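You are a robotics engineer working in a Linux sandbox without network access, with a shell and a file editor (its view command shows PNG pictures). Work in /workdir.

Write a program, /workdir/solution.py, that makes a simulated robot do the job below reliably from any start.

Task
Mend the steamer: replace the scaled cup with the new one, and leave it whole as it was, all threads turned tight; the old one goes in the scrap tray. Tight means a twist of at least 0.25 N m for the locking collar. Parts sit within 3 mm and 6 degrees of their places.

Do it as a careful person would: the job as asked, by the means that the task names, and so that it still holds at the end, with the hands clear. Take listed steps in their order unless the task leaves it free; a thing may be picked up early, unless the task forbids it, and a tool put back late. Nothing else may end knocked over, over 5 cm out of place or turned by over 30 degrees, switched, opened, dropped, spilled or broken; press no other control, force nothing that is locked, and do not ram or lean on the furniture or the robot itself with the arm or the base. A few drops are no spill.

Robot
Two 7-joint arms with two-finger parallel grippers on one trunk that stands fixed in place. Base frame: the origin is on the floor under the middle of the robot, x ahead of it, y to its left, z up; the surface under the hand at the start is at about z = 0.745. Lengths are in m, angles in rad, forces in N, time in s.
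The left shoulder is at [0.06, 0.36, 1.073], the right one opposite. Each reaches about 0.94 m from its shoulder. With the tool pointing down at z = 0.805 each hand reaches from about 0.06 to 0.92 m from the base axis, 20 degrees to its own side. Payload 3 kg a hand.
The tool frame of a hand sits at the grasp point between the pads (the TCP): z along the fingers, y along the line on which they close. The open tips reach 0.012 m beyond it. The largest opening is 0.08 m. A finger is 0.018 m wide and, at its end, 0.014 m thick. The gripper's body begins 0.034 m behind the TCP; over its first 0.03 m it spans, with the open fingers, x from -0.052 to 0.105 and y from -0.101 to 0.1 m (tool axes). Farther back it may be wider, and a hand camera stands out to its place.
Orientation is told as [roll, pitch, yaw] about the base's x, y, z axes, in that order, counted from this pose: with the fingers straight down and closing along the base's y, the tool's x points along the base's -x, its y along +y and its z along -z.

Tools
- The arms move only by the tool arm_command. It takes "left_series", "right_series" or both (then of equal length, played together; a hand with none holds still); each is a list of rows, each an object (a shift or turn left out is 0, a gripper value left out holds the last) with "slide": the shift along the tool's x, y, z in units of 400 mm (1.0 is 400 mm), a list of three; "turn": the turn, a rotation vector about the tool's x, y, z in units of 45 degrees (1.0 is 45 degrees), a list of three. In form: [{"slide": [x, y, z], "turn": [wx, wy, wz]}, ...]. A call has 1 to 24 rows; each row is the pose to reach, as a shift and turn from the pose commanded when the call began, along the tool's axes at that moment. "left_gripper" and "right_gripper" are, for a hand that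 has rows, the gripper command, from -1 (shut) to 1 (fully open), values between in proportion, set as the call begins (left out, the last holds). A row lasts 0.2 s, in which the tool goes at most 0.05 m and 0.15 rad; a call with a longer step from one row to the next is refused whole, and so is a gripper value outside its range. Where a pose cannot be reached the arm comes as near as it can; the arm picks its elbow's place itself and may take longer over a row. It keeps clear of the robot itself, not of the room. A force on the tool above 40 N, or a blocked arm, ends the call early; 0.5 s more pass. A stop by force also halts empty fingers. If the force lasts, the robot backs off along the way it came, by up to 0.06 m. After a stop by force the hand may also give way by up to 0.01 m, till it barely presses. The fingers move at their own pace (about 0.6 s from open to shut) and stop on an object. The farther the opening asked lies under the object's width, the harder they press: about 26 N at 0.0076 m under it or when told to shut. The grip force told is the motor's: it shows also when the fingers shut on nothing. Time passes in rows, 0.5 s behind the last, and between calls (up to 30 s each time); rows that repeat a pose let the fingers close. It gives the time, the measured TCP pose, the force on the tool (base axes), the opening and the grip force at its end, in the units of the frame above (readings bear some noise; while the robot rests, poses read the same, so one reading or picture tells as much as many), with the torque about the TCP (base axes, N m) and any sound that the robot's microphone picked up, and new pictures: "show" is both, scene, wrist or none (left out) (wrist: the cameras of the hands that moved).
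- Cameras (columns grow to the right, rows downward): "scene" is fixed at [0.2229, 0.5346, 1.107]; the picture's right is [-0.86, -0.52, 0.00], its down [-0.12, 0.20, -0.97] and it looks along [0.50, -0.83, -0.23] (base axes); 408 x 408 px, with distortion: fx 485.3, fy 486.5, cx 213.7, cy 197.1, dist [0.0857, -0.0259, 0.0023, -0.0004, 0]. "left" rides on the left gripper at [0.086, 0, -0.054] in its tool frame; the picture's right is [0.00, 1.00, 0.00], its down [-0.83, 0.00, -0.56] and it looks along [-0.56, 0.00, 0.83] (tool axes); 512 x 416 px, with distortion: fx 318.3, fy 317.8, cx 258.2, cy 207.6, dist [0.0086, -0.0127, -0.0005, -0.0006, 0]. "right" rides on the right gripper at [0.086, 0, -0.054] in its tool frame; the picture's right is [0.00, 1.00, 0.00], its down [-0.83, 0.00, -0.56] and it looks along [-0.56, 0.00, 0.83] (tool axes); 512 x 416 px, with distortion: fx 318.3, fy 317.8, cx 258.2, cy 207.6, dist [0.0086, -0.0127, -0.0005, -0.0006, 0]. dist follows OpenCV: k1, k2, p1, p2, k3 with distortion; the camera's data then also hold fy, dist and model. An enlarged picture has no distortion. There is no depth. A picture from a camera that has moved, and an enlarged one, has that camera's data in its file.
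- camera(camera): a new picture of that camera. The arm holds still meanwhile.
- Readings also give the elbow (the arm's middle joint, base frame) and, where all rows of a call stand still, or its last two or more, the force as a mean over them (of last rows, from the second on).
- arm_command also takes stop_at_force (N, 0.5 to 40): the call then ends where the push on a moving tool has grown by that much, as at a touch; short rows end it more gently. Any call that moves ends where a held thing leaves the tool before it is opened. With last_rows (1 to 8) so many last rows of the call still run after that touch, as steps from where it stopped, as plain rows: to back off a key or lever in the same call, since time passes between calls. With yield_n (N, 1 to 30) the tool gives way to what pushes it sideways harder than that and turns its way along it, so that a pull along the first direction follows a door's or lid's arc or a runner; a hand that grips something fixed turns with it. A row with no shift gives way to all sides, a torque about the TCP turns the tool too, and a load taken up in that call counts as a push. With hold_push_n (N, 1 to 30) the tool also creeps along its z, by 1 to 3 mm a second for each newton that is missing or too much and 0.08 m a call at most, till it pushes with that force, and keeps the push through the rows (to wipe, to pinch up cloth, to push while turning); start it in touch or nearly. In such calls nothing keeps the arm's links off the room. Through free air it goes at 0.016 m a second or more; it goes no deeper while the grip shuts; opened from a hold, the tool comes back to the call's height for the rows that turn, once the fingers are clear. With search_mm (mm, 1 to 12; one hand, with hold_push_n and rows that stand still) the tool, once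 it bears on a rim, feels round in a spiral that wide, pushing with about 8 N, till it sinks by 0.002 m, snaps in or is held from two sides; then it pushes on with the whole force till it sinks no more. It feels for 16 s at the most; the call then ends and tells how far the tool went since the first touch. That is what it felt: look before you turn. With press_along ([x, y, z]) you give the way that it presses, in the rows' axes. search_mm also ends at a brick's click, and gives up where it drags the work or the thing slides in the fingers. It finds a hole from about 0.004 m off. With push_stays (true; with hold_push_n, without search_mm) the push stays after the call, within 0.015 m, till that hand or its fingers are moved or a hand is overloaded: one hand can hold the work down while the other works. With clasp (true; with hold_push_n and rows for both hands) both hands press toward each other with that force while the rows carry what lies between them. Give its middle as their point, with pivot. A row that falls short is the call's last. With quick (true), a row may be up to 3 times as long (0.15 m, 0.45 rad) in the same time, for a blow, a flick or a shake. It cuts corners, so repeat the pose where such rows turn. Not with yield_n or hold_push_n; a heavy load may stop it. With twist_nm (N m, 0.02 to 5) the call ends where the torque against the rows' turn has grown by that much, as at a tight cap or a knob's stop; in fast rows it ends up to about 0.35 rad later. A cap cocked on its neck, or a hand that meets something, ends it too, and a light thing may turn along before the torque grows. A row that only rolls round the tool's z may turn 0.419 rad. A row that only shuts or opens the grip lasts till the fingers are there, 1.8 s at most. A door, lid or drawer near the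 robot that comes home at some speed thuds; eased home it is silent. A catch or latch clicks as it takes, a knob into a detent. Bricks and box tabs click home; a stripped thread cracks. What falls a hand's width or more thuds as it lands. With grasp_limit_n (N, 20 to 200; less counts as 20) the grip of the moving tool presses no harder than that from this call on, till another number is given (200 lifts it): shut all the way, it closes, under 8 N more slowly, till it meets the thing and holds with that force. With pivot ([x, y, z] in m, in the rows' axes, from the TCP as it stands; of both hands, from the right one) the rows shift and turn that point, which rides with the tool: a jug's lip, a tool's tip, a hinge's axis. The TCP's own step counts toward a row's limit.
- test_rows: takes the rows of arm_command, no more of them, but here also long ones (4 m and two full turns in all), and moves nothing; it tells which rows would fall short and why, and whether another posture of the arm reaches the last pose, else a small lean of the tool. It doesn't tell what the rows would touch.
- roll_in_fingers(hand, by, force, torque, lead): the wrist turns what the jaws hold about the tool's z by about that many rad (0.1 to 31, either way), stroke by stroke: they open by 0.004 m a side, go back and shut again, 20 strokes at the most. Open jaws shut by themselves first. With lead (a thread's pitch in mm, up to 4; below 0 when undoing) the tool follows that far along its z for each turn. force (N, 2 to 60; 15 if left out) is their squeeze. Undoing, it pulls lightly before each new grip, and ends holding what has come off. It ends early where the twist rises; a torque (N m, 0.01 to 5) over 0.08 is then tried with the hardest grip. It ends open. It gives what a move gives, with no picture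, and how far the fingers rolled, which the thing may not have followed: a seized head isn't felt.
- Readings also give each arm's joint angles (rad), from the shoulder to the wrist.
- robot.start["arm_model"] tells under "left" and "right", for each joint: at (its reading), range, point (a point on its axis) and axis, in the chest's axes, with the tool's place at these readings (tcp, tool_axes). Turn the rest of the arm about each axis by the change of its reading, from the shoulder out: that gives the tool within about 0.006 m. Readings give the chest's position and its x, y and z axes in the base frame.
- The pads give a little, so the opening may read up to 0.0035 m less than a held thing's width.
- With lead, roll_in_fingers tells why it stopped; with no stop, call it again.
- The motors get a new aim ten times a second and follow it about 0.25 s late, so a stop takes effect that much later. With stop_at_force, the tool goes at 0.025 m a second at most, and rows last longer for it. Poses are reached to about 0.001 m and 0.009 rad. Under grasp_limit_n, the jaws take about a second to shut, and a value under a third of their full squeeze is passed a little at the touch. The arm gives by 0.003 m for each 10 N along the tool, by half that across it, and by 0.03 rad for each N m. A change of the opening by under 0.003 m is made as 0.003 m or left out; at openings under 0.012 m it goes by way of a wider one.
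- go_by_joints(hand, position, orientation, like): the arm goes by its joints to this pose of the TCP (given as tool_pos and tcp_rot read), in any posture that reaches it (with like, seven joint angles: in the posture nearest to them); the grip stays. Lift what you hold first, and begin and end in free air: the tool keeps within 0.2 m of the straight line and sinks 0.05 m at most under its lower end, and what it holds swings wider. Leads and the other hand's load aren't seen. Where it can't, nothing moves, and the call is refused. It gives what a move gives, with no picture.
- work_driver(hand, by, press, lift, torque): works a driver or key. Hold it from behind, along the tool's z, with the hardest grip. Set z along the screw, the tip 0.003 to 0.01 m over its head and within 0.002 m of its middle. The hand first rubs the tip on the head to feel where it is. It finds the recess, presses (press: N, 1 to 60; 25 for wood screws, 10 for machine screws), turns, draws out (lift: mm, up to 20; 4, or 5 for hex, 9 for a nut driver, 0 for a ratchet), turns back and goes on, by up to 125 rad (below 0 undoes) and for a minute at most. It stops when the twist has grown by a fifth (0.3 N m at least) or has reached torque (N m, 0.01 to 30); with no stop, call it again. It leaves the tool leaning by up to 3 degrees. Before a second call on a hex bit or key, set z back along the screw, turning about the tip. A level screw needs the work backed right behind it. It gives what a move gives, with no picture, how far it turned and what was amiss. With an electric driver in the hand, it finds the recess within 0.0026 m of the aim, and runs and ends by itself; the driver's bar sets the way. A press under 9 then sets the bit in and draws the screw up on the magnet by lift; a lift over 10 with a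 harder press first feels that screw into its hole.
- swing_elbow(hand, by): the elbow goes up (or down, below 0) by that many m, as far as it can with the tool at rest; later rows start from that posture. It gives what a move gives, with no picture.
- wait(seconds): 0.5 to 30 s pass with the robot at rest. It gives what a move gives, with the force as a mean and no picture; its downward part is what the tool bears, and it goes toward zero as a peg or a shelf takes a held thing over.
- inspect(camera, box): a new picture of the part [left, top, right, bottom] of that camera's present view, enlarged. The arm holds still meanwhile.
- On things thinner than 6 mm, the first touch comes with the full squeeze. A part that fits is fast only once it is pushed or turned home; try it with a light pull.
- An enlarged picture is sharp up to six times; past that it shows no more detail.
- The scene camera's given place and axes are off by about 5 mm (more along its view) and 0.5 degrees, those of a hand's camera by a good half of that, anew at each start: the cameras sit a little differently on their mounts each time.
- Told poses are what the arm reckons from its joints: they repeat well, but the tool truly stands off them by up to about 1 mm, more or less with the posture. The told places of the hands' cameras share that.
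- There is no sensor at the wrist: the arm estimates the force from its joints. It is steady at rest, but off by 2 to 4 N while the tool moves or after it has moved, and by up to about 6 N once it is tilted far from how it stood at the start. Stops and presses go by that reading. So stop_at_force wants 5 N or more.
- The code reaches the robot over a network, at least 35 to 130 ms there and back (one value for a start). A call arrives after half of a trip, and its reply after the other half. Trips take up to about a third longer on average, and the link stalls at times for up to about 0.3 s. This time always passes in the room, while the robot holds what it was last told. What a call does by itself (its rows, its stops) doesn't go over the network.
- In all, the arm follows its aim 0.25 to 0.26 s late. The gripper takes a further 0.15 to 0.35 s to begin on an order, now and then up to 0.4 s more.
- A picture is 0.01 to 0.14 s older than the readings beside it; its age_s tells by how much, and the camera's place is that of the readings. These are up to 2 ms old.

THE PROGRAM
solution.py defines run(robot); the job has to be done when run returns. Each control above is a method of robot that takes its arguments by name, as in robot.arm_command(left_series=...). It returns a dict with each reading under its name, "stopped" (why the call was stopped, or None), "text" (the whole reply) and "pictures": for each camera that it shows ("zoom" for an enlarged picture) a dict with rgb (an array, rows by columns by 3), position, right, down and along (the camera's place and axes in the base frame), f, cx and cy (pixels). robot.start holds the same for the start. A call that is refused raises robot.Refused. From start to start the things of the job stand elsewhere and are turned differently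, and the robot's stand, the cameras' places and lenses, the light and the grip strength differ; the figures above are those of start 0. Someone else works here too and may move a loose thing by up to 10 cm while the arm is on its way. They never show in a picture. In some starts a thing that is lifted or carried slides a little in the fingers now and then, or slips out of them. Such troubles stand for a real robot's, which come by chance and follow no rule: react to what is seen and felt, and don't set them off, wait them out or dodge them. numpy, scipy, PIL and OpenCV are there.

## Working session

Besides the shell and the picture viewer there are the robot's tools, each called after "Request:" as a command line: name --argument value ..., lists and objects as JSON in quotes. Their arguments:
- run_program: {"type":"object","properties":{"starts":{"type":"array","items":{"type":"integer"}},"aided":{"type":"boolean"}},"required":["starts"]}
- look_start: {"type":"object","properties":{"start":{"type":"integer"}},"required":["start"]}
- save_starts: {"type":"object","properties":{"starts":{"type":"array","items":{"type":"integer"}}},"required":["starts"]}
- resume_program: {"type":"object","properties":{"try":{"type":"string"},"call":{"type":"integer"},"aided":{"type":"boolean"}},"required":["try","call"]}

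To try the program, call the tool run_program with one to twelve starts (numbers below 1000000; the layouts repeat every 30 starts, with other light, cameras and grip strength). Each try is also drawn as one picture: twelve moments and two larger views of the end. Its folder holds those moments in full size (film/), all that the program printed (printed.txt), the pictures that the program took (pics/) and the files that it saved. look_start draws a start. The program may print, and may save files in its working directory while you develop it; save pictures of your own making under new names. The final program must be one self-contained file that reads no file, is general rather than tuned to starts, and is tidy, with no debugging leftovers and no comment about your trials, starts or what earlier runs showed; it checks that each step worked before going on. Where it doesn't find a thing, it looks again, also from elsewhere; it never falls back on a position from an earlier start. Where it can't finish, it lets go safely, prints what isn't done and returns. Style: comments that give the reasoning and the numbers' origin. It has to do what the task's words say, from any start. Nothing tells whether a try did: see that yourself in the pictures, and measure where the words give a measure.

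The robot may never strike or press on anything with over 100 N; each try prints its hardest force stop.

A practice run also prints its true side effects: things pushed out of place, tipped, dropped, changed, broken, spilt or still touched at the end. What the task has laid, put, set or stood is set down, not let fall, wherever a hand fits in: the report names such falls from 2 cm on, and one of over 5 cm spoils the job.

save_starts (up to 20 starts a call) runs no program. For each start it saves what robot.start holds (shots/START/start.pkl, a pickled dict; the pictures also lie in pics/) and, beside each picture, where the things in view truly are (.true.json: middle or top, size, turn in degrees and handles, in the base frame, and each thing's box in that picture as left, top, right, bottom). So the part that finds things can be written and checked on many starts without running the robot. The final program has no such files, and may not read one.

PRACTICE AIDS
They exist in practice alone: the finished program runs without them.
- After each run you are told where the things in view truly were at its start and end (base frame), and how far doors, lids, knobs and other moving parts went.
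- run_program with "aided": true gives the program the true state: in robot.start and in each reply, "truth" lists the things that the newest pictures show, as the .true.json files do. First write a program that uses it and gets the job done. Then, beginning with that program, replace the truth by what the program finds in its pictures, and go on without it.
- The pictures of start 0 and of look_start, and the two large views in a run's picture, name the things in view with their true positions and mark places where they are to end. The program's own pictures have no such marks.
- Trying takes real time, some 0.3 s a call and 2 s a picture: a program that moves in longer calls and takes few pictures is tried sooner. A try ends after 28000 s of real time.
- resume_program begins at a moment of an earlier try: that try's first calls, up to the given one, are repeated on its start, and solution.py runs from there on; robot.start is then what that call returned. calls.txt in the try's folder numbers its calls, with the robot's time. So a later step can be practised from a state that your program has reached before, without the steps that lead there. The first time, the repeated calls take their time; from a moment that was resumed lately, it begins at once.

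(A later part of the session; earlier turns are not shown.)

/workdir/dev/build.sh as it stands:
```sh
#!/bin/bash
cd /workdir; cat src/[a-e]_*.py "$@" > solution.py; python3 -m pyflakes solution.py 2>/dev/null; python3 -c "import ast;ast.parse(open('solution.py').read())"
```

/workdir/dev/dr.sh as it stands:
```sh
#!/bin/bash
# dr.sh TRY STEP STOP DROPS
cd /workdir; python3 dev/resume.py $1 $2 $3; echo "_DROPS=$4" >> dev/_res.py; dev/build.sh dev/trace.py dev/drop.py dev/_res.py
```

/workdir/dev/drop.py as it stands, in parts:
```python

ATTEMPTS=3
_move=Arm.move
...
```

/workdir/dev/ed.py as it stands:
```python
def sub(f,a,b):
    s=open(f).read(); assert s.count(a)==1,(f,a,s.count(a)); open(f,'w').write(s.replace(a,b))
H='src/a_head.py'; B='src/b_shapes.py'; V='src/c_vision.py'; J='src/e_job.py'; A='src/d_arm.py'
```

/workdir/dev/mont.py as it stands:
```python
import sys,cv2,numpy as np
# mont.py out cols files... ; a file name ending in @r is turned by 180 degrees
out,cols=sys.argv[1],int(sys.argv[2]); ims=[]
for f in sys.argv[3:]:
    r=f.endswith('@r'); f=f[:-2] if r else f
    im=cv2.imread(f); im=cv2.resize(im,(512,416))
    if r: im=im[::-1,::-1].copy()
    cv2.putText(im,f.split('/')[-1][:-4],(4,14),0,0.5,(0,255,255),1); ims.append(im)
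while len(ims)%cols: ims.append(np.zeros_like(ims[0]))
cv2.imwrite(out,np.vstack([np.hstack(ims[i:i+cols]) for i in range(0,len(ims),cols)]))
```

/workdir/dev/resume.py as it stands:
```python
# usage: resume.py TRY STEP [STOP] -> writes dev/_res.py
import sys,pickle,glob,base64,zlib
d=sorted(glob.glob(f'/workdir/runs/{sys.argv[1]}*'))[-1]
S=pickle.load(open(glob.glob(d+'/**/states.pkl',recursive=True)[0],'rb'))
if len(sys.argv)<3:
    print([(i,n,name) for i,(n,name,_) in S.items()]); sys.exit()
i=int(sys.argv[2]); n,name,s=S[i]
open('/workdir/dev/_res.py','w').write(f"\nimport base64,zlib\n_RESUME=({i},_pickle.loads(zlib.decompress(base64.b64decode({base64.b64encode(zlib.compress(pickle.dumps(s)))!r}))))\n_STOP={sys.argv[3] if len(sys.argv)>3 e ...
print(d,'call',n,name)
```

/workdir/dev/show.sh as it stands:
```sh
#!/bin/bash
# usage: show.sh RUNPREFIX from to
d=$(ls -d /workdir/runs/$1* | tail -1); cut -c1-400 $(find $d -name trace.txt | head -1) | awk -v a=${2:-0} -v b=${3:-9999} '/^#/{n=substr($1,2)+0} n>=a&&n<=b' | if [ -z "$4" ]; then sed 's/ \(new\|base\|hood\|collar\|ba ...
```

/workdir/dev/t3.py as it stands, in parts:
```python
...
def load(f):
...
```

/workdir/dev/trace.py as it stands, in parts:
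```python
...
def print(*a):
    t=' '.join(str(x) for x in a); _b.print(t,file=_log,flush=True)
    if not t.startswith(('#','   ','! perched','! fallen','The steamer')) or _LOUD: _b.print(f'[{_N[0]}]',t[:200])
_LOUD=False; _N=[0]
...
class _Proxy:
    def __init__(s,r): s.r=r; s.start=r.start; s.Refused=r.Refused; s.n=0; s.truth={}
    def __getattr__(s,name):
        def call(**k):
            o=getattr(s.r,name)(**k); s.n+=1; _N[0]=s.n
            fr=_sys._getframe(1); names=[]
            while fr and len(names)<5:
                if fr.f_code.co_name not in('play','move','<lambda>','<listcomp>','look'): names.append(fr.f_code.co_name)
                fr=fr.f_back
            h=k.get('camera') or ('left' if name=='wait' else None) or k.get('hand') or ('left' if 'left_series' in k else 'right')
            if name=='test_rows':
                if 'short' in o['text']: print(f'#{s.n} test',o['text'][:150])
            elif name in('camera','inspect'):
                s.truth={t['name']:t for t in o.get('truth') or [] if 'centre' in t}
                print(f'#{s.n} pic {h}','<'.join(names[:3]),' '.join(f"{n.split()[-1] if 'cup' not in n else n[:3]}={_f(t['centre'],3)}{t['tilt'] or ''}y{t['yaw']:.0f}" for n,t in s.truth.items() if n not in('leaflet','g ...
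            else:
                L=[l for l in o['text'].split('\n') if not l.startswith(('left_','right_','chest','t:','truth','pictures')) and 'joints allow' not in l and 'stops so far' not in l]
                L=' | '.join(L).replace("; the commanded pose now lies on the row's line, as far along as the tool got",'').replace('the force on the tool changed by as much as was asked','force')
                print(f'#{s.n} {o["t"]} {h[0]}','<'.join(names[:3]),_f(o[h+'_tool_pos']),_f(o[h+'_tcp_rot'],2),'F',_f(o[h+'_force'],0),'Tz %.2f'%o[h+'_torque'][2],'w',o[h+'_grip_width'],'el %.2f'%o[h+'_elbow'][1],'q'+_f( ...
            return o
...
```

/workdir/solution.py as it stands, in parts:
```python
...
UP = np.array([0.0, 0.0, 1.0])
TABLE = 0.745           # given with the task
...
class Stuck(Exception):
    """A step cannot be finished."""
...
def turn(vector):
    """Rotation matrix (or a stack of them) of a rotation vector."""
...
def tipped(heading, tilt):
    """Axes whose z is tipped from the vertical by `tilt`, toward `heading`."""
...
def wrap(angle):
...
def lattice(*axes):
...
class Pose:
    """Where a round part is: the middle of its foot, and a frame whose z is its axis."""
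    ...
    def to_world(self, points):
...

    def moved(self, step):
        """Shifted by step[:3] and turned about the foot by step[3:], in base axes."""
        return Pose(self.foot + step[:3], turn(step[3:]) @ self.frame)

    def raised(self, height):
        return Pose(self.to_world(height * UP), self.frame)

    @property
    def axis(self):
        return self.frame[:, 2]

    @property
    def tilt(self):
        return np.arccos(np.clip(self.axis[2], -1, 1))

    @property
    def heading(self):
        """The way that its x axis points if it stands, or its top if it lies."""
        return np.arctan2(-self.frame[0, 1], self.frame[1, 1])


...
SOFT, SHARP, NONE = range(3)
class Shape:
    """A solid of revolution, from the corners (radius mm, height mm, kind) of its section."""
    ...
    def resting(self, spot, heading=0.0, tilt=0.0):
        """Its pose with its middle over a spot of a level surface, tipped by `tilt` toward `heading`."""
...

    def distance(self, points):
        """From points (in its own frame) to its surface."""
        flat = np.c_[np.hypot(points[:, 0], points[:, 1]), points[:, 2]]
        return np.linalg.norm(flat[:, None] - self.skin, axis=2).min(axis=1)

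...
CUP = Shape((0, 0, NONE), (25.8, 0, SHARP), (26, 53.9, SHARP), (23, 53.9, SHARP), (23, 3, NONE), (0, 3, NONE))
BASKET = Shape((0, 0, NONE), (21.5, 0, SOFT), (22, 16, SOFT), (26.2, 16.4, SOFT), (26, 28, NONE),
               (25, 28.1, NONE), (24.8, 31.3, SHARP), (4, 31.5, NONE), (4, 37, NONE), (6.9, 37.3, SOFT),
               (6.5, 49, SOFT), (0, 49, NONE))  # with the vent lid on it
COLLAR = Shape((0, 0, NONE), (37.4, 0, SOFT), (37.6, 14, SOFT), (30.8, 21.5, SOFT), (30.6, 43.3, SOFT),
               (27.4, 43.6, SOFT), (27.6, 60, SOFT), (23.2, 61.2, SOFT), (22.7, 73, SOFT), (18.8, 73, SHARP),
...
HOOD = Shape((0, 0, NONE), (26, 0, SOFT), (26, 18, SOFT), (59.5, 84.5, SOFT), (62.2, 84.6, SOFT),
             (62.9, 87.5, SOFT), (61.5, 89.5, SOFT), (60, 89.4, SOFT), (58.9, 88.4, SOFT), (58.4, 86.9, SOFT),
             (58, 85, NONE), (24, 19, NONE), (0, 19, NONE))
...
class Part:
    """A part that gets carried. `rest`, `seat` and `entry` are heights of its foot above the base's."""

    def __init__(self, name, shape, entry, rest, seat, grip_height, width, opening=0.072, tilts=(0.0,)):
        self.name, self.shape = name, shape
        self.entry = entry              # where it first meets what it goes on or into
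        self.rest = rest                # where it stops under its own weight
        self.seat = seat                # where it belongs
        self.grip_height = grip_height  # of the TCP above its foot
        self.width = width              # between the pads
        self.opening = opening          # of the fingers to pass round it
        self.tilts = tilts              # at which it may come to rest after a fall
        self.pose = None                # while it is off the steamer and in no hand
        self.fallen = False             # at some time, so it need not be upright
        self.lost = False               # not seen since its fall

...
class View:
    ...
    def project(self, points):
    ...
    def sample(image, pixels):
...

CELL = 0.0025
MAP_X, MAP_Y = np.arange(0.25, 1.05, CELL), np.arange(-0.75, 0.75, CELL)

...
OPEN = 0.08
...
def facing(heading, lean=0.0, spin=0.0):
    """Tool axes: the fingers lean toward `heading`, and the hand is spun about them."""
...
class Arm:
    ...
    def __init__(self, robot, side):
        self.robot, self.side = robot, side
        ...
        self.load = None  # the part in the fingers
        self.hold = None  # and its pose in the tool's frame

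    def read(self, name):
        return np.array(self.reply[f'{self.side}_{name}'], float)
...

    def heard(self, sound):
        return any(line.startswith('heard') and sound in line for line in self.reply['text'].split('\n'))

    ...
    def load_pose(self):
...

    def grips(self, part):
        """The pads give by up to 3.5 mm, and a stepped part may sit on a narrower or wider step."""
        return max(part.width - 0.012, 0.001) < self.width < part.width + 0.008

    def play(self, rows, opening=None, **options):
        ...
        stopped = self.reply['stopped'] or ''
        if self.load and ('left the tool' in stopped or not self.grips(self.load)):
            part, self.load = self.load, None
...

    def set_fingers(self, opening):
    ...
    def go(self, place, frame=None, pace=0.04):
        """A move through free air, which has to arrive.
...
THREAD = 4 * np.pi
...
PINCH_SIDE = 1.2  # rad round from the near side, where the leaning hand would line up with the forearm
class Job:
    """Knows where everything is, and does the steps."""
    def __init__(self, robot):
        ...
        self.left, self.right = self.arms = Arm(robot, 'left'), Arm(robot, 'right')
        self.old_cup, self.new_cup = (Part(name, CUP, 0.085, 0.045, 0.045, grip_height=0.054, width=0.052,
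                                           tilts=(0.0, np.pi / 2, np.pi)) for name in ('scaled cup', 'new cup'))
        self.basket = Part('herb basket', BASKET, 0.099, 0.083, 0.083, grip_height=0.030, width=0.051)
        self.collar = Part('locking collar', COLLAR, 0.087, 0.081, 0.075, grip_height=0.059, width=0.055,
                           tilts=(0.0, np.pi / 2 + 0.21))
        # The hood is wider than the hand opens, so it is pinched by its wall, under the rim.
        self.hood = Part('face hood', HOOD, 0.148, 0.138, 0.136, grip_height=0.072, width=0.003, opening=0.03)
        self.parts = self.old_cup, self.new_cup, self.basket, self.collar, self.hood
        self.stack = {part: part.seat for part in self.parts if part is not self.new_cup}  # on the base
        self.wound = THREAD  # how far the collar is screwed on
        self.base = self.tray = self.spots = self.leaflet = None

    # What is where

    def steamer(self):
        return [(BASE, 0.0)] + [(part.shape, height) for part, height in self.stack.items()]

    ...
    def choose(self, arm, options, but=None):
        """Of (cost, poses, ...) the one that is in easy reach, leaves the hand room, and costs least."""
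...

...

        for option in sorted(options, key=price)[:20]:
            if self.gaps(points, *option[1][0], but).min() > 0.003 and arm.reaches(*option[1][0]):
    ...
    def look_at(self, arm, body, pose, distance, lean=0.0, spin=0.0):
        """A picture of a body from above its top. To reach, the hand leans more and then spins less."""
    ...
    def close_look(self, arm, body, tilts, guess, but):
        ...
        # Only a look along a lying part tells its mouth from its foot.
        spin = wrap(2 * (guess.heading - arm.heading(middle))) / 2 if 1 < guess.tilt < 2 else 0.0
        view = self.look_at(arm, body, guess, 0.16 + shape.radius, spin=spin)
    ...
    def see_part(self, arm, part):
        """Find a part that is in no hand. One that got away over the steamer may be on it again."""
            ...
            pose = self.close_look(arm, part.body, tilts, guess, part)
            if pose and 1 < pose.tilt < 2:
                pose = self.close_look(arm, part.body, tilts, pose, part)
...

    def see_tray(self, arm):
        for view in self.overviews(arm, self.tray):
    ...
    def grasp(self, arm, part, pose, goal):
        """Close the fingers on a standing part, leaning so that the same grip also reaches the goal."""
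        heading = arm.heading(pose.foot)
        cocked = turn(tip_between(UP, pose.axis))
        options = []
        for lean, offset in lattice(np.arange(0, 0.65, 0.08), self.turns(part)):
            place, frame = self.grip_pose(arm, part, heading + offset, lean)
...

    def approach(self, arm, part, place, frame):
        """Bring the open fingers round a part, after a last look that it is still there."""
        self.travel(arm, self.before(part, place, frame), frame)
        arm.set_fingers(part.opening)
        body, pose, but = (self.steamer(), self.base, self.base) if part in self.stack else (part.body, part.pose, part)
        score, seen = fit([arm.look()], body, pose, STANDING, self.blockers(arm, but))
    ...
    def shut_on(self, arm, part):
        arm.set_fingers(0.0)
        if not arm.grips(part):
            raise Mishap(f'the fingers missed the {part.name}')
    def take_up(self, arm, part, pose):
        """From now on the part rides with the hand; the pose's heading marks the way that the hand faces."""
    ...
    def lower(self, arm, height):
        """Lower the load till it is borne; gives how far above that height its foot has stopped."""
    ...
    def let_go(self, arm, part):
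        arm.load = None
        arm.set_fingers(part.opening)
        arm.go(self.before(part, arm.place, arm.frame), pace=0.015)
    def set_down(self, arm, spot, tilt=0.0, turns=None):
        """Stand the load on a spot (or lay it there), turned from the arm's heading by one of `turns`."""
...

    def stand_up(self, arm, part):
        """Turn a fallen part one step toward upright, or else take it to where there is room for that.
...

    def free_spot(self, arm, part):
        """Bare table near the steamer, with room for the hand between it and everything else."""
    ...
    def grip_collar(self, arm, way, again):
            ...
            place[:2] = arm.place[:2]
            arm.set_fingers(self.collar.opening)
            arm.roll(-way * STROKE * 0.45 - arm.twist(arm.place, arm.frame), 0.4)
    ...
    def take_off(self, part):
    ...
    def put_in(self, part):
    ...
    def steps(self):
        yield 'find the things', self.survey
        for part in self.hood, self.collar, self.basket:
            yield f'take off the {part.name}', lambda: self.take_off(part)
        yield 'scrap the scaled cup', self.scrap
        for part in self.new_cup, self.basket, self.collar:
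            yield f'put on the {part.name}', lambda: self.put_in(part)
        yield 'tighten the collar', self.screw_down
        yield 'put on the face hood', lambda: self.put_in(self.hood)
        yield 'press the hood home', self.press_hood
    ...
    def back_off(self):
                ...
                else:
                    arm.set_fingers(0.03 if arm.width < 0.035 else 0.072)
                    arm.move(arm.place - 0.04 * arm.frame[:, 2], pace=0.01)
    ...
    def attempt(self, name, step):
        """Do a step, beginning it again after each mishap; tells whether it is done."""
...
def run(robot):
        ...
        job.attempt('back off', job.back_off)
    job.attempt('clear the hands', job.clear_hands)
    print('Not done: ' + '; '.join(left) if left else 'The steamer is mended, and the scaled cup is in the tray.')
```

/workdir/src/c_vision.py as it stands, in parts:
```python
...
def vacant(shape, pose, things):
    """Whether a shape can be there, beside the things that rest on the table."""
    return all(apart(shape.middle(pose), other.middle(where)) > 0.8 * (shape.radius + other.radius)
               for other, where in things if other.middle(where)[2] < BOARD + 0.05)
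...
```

View /workdir/dev/m.png

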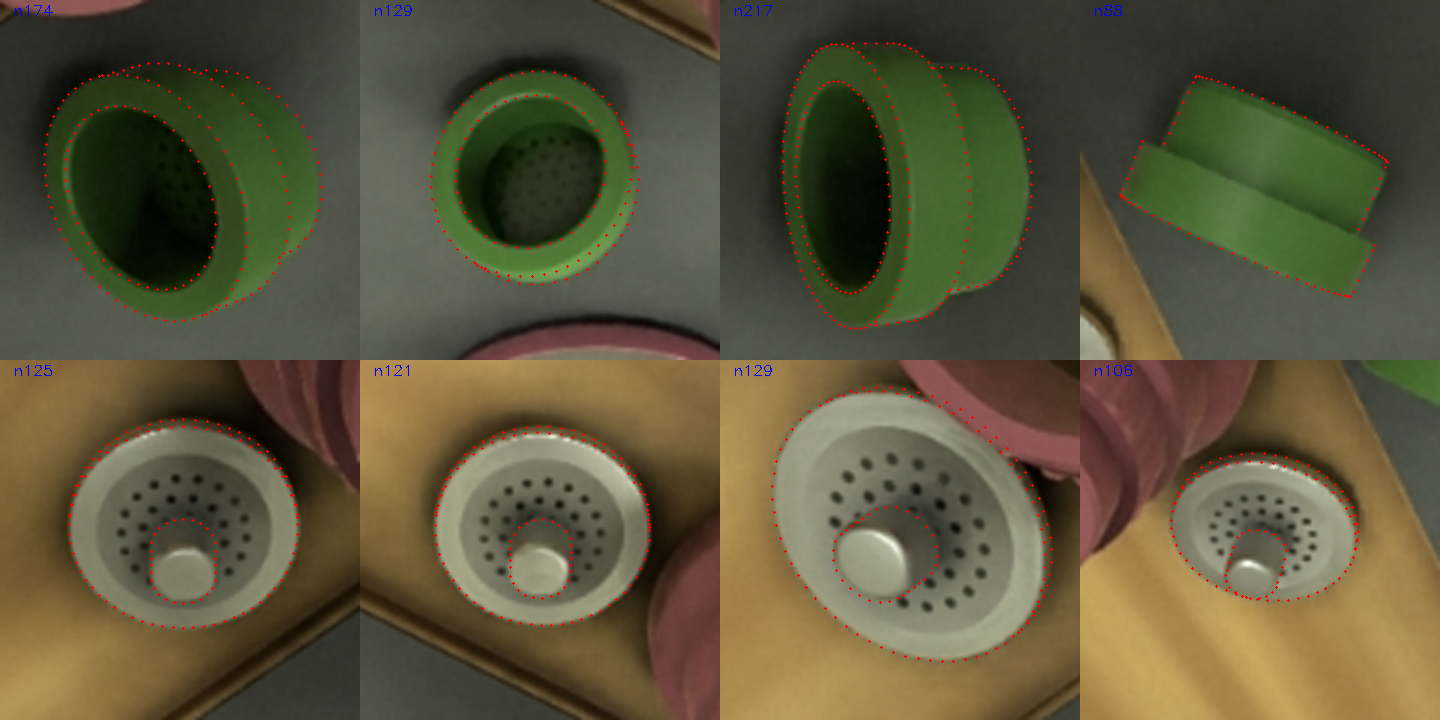

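```bash
cd /workdir; rm -rf dev/src_v5; cp -r src dev/src_v5; python3 - <<'E'
import sys; sys.path.insert(0,'dev')
from ed import *
sub(B,'''COLLAR = Shape(''','''BARE_BASKET = Shape((0, 0, NONE), (21.5, 0, SHARP), (22, 16, SOFT), (26.2, 16.4, SHARP), (26.1, 28, SHARP),
                    (0, 28, NONE))  # from outside only, so that it fits with or without the lid
LID = Shape((0, 0, NONE), (19, 0, SOFT), (19, 5, NONE), (25, 5, SOFT), (24.8, 8.3, SHARP), (4, 8.5, NONE),
            (4, 14, NONE), (6.9, 14.3, SOFT), (6.5, 26, SOFT), (0, 26, NONE))
COLLAR = Shape(''')
sub(B,'''    def distance(self, points):''','''    def width_at(self, height):
        """Between two pads at that height."""
        return 2 * self.skin[abs(self.skin[:, 1] - height) < 0.006, 0].max()

    def distance(self, points):''')
s=open(B).read(); i=s.index('    def __init__(self, name, shape, entry'); j=s.index("        self.pose = None")
s=s[:i]+'''    def __init__(self, name, shape, entry, rest, seat, grip_height, width, tilts, waists):
        self.name, self.shape = name, shape
        self.entry = entry              # where it first meets what it goes on or into
        self.rest = rest                # where it stops under its own weight
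        self.seat = seat                # where it belongs
        self.grip_height = grip_height  # of the TCP above its foot
        self.width = width              # between the pads
        self.tilts = tilts              # at which it may come to rest after a fall
        self.waists = waists            # heights above its foot where it can then be gripped
'''+s[j:]
open(B,'w').write(s)

sub(V,'''CELL = 0.0025
''','''def lid_on(view, basket):
    """Whether the basket's rim is covered: bare, it is green, with a Lab a of about -30."""
    angles = np.arange(24) * np.pi / 12
    rim = basket.to_world(np.c_[0.022 * np.cos(angles), 0.022 * np.sin(angles), np.full(24, 0.03)])
    return np.mean(view.sample(view.lab, view.project(rim[None]))[0, :, 1] < -15) < 0.25


CELL = 0.0025
''')

sub(A,'''        self.hold = None  # and its pose in the tool's frame
''','''        self.hold = None  # and its pose in the tool's frame
        self.span = OPEN  # the width of what the fingers are to hold
''')
sub(A,'''    def heard(self, sound):''','''    @property
    def opening(self):
        """Of the fingers, to pass round what they are to hold."""
        return float(np.clip(self.span + 0.02, 0.03, OPEN))

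    def heard(self, sound):''')
sub(A,'''    def grips(self, part):''','''    def grips(self):''')
sub(A,"max(part.width - 0.012, 0.001) < self.width < part.width + 0.008","max(self.span - 0.012, 0.001) < self.width < self.span + 0.008")
sub(A,"not self.grips(self.load)","not self.grips()")

s=open(J).read(); i=s.index("        self.old_cup, self.new_cup = ("); j=s.index("        self.wound = THREAD")
s=s[:i]+'''        self.old_cup, self.new_cup = (
            Part(name, CUP, entry=0.085, rest=0.045, seat=0.045, grip_height=0.054, width=0.052,
                 tilts=(0, np.pi / 2, np.pi), waists=(0.01, 0.027, 0.044)) for name in ('scaled cup', 'new cup'))
        self.basket = Part('herb basket', BASKET, entry=0.099, rest=0.083, seat=0.083, grip_height=0.03,
                           width=0.051, tilts=(0, 1.1, 1.29, np.pi), waists=(0.009, 0.022))
        # The lid rides on the basket, and is a part of its own only if a fall has parted them.
        self.lid = Part('vent lid', LID, entry=0.111, rest=0.106, seat=0.106, grip_height=0.023,
                        width=0.013, tilts=(0, 2.37), waists=(0.007,))
        self.collar = Part('locking collar', COLLAR, entry=0.087, rest=0.081, seat=0.075, grip_height=0.059,
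                           width=0.055, tilts=(0, 1.78, np.pi), waists=(0.007, 0.033, 0.053))
        # The hood is wider than the hand opens, so it is pinched by its wall, under the rim.
        self.hood = Part('face hood', HOOD, entry=0.148, rest=0.138, seat=0.136, grip_height=0.072,
                         width=0.003, tilts=(0, 1.17, np.pi), waists=(0.009,))
        self.parts = self.old_cup, self.new_cup, self.basket, self.collar, self.hood, self.lid
        self.stack = {part: part.seat for part in (self.old_cup, self.basket, self.collar, self.hood)}  # on the base
'''+s[j:]
i=s.index('    def stand_up('); j=s.index('    def free_spot(')
s=s[:i]+'''    def righting(self, arm, part):
        """How to turn a fallen part toward upright in one go: (tilt to leave it at, waist, lean).

        The hand takes it leaning with the camera low, and sets it down leaning the other way, as far
        as the gripper's body clears the table at both ends. The part topples the rest of the way.
        """
        tilt, points = part.pose.tilt, arm.points()
        for goal in np.arange(max(rest for rest in part.tilts if rest < tilt - 0.5), tilt, 0.1):
            grips = lattice(part.waists, np.arange(0, 1, 0.05))
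            room = [min(part.shape.resting(np.zeros(3), 0, now).to_world(waist * UP)[2]
                        + (points @ facing(np.pi, lean + now - tilt)[2]).min() for now in (tilt, goal))
                    for waist, lean in grips]
            if max(room) > 0.005:
                break
        return goal, *grips[np.argmax(room)]

    def stand_up(self, arm, part):
        """Turn a fallen part toward upright, or else take it to where there is room for that."""
        pose, middle = part.pose, part.shape.middle(part.pose)
        goal, waist, slant = self.righting(arm, part)
        ahead, inverted = arm.heading(middle), pose.tilt > 3
        handle = min(part.waists, key=lambda waist: abs(waist - (0 if inverted else part.shape.height / 2)))
        options = []
        for heading in ahead + np.arange(12) * np.pi / 6 if inverted else [pose.heading]:
            held = Pose(pose.foot, tipped(heading, pose.tilt))
            if 1.0 < abs(wrap(heading - ahead)) < 2.2:  # the arm can lean the hand that far only sideways
                options.append((0, [(held.to_world(waist * UP), facing(heading + np.pi, slant))], held, waist, goal))
            # Just to move it, the hand may lean for its reach and to dodge a neighbour.
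            for lean, dodge, spin in lattice([0, 0.15, 0.3], [0, -0.4, 0.4], [0, np.pi]):
                tip = facing(ahead, lean) @ facing(ahead).T @ facing(heading, dodge) @ facing(heading).T
                cost, frame = 1 + 4 * (lean + abs(dodge)), tip @ facing(heading + spin)
                options.append((cost, [(held.to_world(handle * UP), frame)], held, handle, pose.tilt))
                if part.shape is CUP and not inverted and not dodge:  # last resort: by the top of its ends
                    across = middle + 0.023 * UP, frame @ turn(np.pi / 2 * UP)
                    options.append((cost + 6, [across], held, handle, pose.tilt))
        _, poses, held, waist, goal = self.choose(arm, options, but=part)
        self.approach(arm, part, *poses[0], part.shape.width_at(waist))
        self.shut_on(arm, part)
        spot = self.free_spot(arm, part)
        self.take_up(arm, part, held)
        try:
            arm.go(arm.place + 0.025 * UP, pace=0.008)
            self.set_down(arm, spot, goal, np.pi / 2 * np.array([0.8, 1, 1.2, -0.8, -1, -1.2]))
        finally:
            self.abandon(arm)  # no later step could use this grip
        part.lost = goal not in (*part.tilts, pose.tilt)

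    def abandon(self, arm):
        """Lower a load where it is till it is borne, and let go."""
        if arm.load:
            part = arm.load
            self.lower(arm, TABLE)
            part.pose, part.fallen, part.lost = arm.load_pose(), True, True
            self.let_go(arm, part)

    def find_upright(self, arm, part):
        """Find a part, and stand it up if it has fallen over. A lying hood can be pinched as it is."""
        for _ in range(5):
            if part is self.basket and part.fallen and not self.lid.fallen:
                self.see_basket(arm)
            else:
                self.see_part(arm, part)
            if not part.pose or part.pose.tilt < (1.4 if part is self.hood else 0.9):
                return
            self.stand_up(arm, part)
        raise Stuck(f'the {part.name} cannot be stood up')

'''+s[j:]
open(J,'w').write(s)
sub(J,'''    def see_tray(self, arm):''','''    def see_basket(self, arm):
        """Find the basket after a fall, and see whether its lid is still on."""
        last, self.basket.shape = self.basket.pose, BARE_BASKET
        self.see_part(arm, self.basket)
        pose = self.basket.pose or self.base.raised(self.basket.rest)
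        if pose.tilt < 0.9 and lid_on(self.look_at(arm, [(BASKET, 0.0)], pose, 0.18), pose):
            self.basket.shape = BASKET
        else:
            self.lid.pose, self.lid.fallen, self.lid.lost = last, True, True

    def see_tray(self, arm):''')
sub(J,"if 1 < guess.tilt < 2 else 0.0","if 1 < guess.tilt < 3 else 0.0")
sub(J,"if pose and 1 < pose.tilt < 2:","if pose and 1 < pose.tilt < 3:")
sub(J,'''    def approach(self, arm, part, place, frame):''','''    def approach(self, arm, part, place, frame, width=None):''')
sub(J,'''        arm.set_fingers(part.opening)
        body, pose''','''        arm.span = width or part.width
        arm.set_fingers(arm.opening)
        body, pose''')
sub(J,"if not arm.grips(part):","if not arm.grips():")
sub(J,'''        arm.load = None
        arm.set_fingers(part.opening)''','''        arm.load = None
        arm.set_fingers(arm.opening)''')
sub(J,"arm.set_fingers(self.collar.opening)","arm.set_fingers(arm.opening)")
sub(J,"arm.set_fingers(0.03 if arm.width < 0.035 else 0.072)","arm.set_fingers(arm.opening)")
sub(J,'''        for option in sorted(options, key=price)[:20]:''','''        above_table = [option for option in options if Pose(*option[1][0]).to_world(points)[:, 2].min() > TABLE + 0.003]
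        for option in sorted(above_table, key=price)[:20]:''')
sub(J,'''        heading = arm.heading(pose.foot)
        cocked =''','''        heading = arm.heading(pose.foot)
        if part is self.hood and pose.tilt > 0.5:  # by the top of its rim
            heading = pose.heading + PINCH_SIDE * arm.outward
        cocked =''')
sub(J,'''        yield 'scrap the scaled cup', self.scrap
        for part in self.new_cup, self.basket, self.collar:
            yield f'put on the {part.name}', lambda: self.put_in(part)
''','''        yield 'scrap the scaled cup', self.scrap
        for part in self.new_cup, self.basket, self.lid, self.collar:
            if part is not self.lid or part.fallen:
                yield f'put on the {part.name}', lambda: self.put_in(part)
''')
sub(J,'''        for part in self.hood, self.collar, self.basket:
            yield f'take off the {part.name}', lambda: self.take_off(part)
''','''        for part in self.hood, self.collar, self.basket, self.lid:
            if part is not self.lid or part.fallen:
                yield f'take off the {part.name}', lambda: self.take_off(part)
''')
sub(J,'''    job.attempt('clear the hands', job.clear_hands)
''','''    if not job.attempt('clear the hands', job.clear_hands):
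        job.attempt('let go', lambda: [job.abandon(arm) for arm in job.arms])
''')
sub('dev/trace.py',"""if n not in('leaflet','grey work board','vent lid')""","""if n not in('leaflet','grey work board')""")
sub('dev/trace.py',"'! perched','! fallen',","")
E
dev/build.sh; cat > dev/t10.py <<'E'
import sys; sys.path.insert(0,'/workdir')
import solution as S, numpy as np, pickle
class R: start=pickle.load(open('/workdir/shots/10/start.pkl','rb'))
j=S.Job(R); j.basket.shape=S.BARE_BASKET
for p in j.parts[1:]:
    for t in p.tilts[1:]:
        p.pose=p.shape.resting(np.zeros(3),0,t); g,w,l=j.righting(j.left,p)
        print(p.name,'%.0f -> %.0f'%tuple(np.degrees([t,g])),'waist',w,'width %.3f'%p.shape.width_at(w),'lean %.2f -> %.2f'%(l,l+g-t))
E
python3 dev/t10.py
```

```text
new cup 90 -> 0 waist 0.044 width 0.052 lean 0.45 -> -1.12
new cup 180 -> 90 waist 0.01 width 0.052 lean 0.65 -> -0.92
herb basket 63 -> 0 waist 0.022 width 0.052 lean 0.30 -> -0.80
herb basket 74 -> 0 waist 0.022 width 0.052 lean 0.50 -> -0.79
herb basket 180 -> 108 waist 0.009 width 0.044 lean 0.25 -> -1.00
locking collar 102 -> 0 waist 0.053 width 0.055 lean 0.45 -> -1.33
locking collar 180 -> 102 waist 0.007 width 0.075 lean 0.55 -> -0.81
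face hood 67 -> 29 waist 0.009 width 0.052 lean 0.50 -> -0.17
face hood 180 -> 73 waist 0.009 width 0.052 lean 0.95 -> -0.92
vent lid 136 -> 80 waist 0.007 width 0.050 lean 0.10 -> -0.87
```

```bash
cd /workdir; sed -i 's/^ATTEMPTS=3/ATTEMPTS=5/' dev/drop.py; dev/dr.sh 034_start10 3 8 "[('herb basket',0.06)]"
```

```text
/workdir/runs/034_start10 call 85 take off the herb basket
```

Request:
resume_program --try "034_start10" --call 85 --aided true

```text
start 10: the program ran to its end; ended at 291 s after 71 calls; force stops 0; side effects: none; picture: runs/048_start10/film.png
truly, at the start (base frame, m): new cup middle [0.673, 0.229, 0.781], turned 90.0 degrees; vent lid middle [0.71, 0.11, 0.872], turned -90.0 degrees; locking collar middle [0.71, 0.11, 0.866], turned -90.0 degrees; face hood middle [0.71, 0.11, 0.935], turned -90.0 degrees; scrap top [0.625, -0.165, 0.758], turned -90.0 degrees; scrap tray middle [0.625, -0.165, 0.765], turned -90.0 degrees
truly, at the end (base frame, m): new cup middle [0.673, 0.229, 0.781], turned 90.0 degrees; herb basket middle [0.596, 0.03, 0.768], turned -26.0 degrees; vent lid middle [0.597, -0.008, 0.768], turned -99.0 degrees; locking collar middle [0.492, 0.03, 0.781], turned -20.0 degrees; face hood middle [0.699, 0.508, 0.789], turned -59.0 degrees; scaled cup middle [0.711, 0.109, 0.826], turned -90.0 degrees; scrap top [0.625, -0.165, 0.758], turned -90.0 degrees
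[10] ! drop at 0.06
[12] take off the herb basket: the herb basket slipped out of the fingers
[21] ! perched herb basket 0.62 [0.712 0.108 0.841] 3.2
[27] ! fallen herb basket [0.595 0.029 0.766] [180.  -0.]
[33] take off the herb basket: the fingers met something on their way to the herb basket
[38] ! fallen herb basket [0.595 0.029 0.766] [180.  -0.]
[44] take off the herb basket: the fingers met something on their way to the herb basket
[49] ! fallen herb basket [0.595 0.029 0.766] [180.  -0.]
[55] take off the herb basket: the fingers met something on their way to the herb basket
[60] ! fallen herb basket [0.595 0.029 0.766] [180.  -0.]
[66] take off the herb basket: the fingers met something on their way to the herb basket
[71] Not done: take off the herb basket; take off the vent lid; scrap the scaled cup; put on the new cup; put on the herb basket; put on the vent lid
```

```bash
cd /workdir; dev/sh2.sh 048 26 34 basket,lid | cut -c1-200; P=runs/048_start10/pics; ls $P/*.png | sed 's/.*\///; s/_left.png//' | tr '\n' ' '; python3 dev/mont.py dev/m.png 2 $P/138_left.png@r $P/143_left.png@r
```

```text
#26 208.0 l _move2<go<travel [0.5911 0.0324 0.8780] [0.01 0.00 -0.56] F [3 1 0] w 0.0707 q[0.4 0.5 0.1 1.9 -0.1 0.7 0.1]
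#27 pic left look_at<close_look<see_part basket=[0.596 0.030 0.768]180y-26 lid=[0.597 -0.008 0.768]136y-98 
      117 fits, best fit 0.88 [0.5943 0.0301 0.7808]
! fallen herb basket [0.595 0.029 0.766] [180.  -0.]
#29 215.9 l _move2<go<travel [0.5959 0.0296 0.8418] [0.00 -0.00 3.11] F [1 0 1] w 0.0707 q[0.0 0.7 0.6 1.9 -0.5 0.8 -2.3]
#30 216.9 l _move2<go<travel [0.5942 0.0285 0.8069] [0.00 -0.00 3.11] F [2 1 -0] w 0.0707 q[0.0 0.7 0.5 1.9 -0.6 0.7 -2.3]
#31 218.1 l set_fingers<approach<stand_up [0.5950 0.0293 0.8068] [0.00 0.00 3.11] F [3 -0 -0] w 0.0635 q[0.0 0.7 0.5 1.9 -0.6 0.7 -2.3]
#32 pic left approach<stand_up<find_upright basket=[0.596 0.030 0.768]180y-26 lid=[0.597 -0.008 0.768]136y-98 
      1 fits, best fit 0.45 [0.5968 0.0299 0.7816]
#33 219.4 l _move2<approach<stand_up [0.5954 0.0292 0.8025] [0.00 0.00 3.11] F [2 0 1] w 0.0635 q[0.0 0.7 0.5 1.9 -0.6 0.7 -2.3] stopped in row 3 (left hand): force
take off the herb basket: the fingers met something on their way to the herb basket
#34 220.9 l back_off<attempt<run [0.5953 0.0291 0.8026] [0.00 0.00 3.11] F [2 -0 1] w 0.0635 q[0.0 0.7 0.5 1.9 -0.6 0.7 -2.3]
110 114 119 127 129 132 134 137 140 145 152 158 165 171 177 183 [ WARN:0@0.025] global loadsave.cpp:275 findDecoder imread_('runs/048_start10/pics/138_left.png'): can't open/read file: check file path/integrity
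Traceback (most recent call last):
  File "/workdir/dev/mont.py", line 6, in <module>
    im=cv2.imread(f); im=cv2.resize(im,(512,416))
                         ~~~~~~~~~~^^^^^^^^^^^^^^
cv2.error: OpenCV(4.12.0) /io/opencv/modules/imgproc/src/resize.cpp:4208: error: (-215:Assertion failed) !ssize.empty() in function 'resize'
```

```bash
cd /workdir; P=runs/048_start10/pics; python3 dev/mont.py dev/m.png 2 $P/140_left.png@r $P/145_left.png@r
```

```text
(no output)
```

View /workdir/dev/m.png

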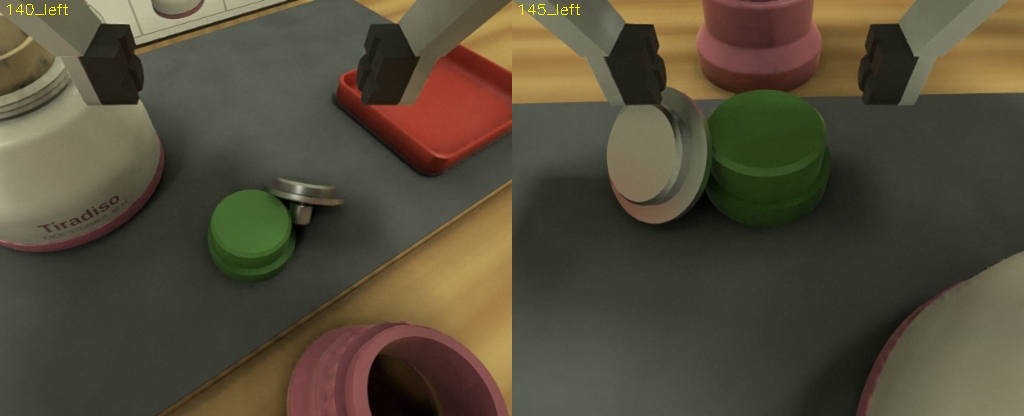

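```bash
cd /workdir; python3 - <<'E'
import sys; sys.path.insert(0,'dev')
from ed import *
sub(J,'''            self.lid.pose, self.lid.fallen, self.lid.lost = last, True, True
''','''            self.lid.pose, self.lid.fallen, self.lid.lost = last, True, True
            self.see_part(arm, self.lid)  # it may lie where a finger has to go
''')
sub(B,"BARE_BASKET = Shape((0, 0, NONE), (21.5, 0, SHARP), (22, 16, SOFT), (26.2, 16.4, SHARP), (26.1, 28, SHARP),\n                    (0, 28, NONE))  # from outside only, so that it fits with or without the lid",
"BARE_BASKET = Shape((0, 0, NONE), (20, 0, SHARP), (22, 2, SOFT), (22, 16, SOFT), (26.2, 16.4, SHARP),\n                    (26.1, 28, SHARP), (0, 28, NONE))  # from outside only, so it fits with or without the lid")
sub(V,"> 0.8 * (shape.radius","> 0.65 * (shape.radius")
E
dev/dr.sh 034_start10 3 8 "[('herb basket',0.06)]"
```

```text
/workdir/runs/034_start10 call 85 take off the herb basket
```

Request:
resume_program --try "034_start10" --call 85 --aided true

```text
start 10: the program ran to its end; ended at 567 s after 223 calls; force stops 0; side effects: none; picture: runs/049_start10/film.png
truly, at the start (base frame, m): new cup middle [0.673, 0.229, 0.781], turned 90.0 degrees; vent lid middle [0.71, 0.11, 0.872], turned -90.0 degrees; locking collar middle [0.71, 0.11, 0.866], turned -90.0 degrees; face hood middle [0.71, 0.11, 0.935], turned -90.0 degrees; scrap top [0.625, -0.165, 0.758], turned -90.0 degrees; scrap tray middle [0.625, -0.165, 0.765], turned -90.0 degrees
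truly, at the end (base frame, m): new cup middle [0.673, 0.229, 0.781], turned 90.0 degrees; herb basket middle [0.38, -0.179, 0.759], turned -134.0 degrees; vent lid middle [0.492, -0.037, 0.758], turned -107.0 degrees; locking collar middle [0.492, 0.03, 0.781], turned -20.0 degrees; face hood middle [0.699, 0.508, 0.789], turned -59.0 degrees; scaled cup middle [0.711, 0.109, 0.826], turned -90.0 degrees; scrap top [0.625, -0.165, 0.758], turned -90.0 degrees
[10] ! drop at 0.06
[12] take off the herb basket: the herb basket slipped out of the fingers
[21] ! perched herb basket 0.66 [0.712 0.108 0.841] 2.1
[21] ! fallen herb basket [0.712 0.108 0.841] [  2. -53.]
[27] take off the herb basket: the herb basket is no longer where it was
[36] ! perched herb basket 0.68 [0.712 0.108 0.841] 2.6
[36] ! fallen herb basket [0.712 0.108 0.841] [  3. -47.]
[42] take off the herb basket: the herb basket is no longer where it was
[51] ! perched herb basket 0.64 [0.712 0.108 0.841] 2.9
[57] ! fallen herb basket [0.602 0.027 0.768] [180.  -0.]
[63] ! perched vent lid 0.55 [0.711 0.108 0.863] 1.9
[73] ! perched vent lid 0.32 [0.854 0.143 0.782] 69.1
[79] ! perched vent lid 0.31 [0.853 0.049 0.793] 64.7
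[89] ! perched vent lid 0.11 [0.893 0.307 0.78 ] 111.9
[99] ! perched vent lid 0.26 [0.838 0.173 0.784] 113.9
[108] ! perched vent lid 0.1 [0.861 0.375 0.777] 112.3
[112] ! fallen vent lid [ 0.491 -0.038  0.758] [0. 0.]
[132] ! fallen herb basket [ 0.38  -0.182  0.759] [180.   0.]
[151] ! fallen herb basket [ 0.368 -0.187  0.769] [74. 13.]
[170] ! fallen herb basket [ 0.38  -0.181  0.757] [0. 5.]
[186] ! fallen vent lid [ 0.491 -0.038  0.758] [ 0. -0.]
[190] take off the vent lid: the vent lid is no longer where it was
[195] ! fallen vent lid [ 0.491 -0.038  0.758] [0. 0.]
[199] take off the vent lid: the vent lid is no longer where it was
[204] ! fallen vent lid [ 0.491 -0.038  0.758] [ 0. -0.]
[208] take off the vent lid: the vent lid is no longer where it was
[213] ! fallen vent lid [ 0.491 -0.038  0.758] [ 0. -0.]
[213] take off the vent lid: there is no room for the left hand
[218] ! fallen vent lid [ 0.491 -0.038  0.758] [ 0. -0.]
[218] take off the vent lid: there is no room for the left hand
[223] Not done: take off the vent lid; scrap the scaled cup; put on the new cup; put on the herb basket; put on the vent lid
```

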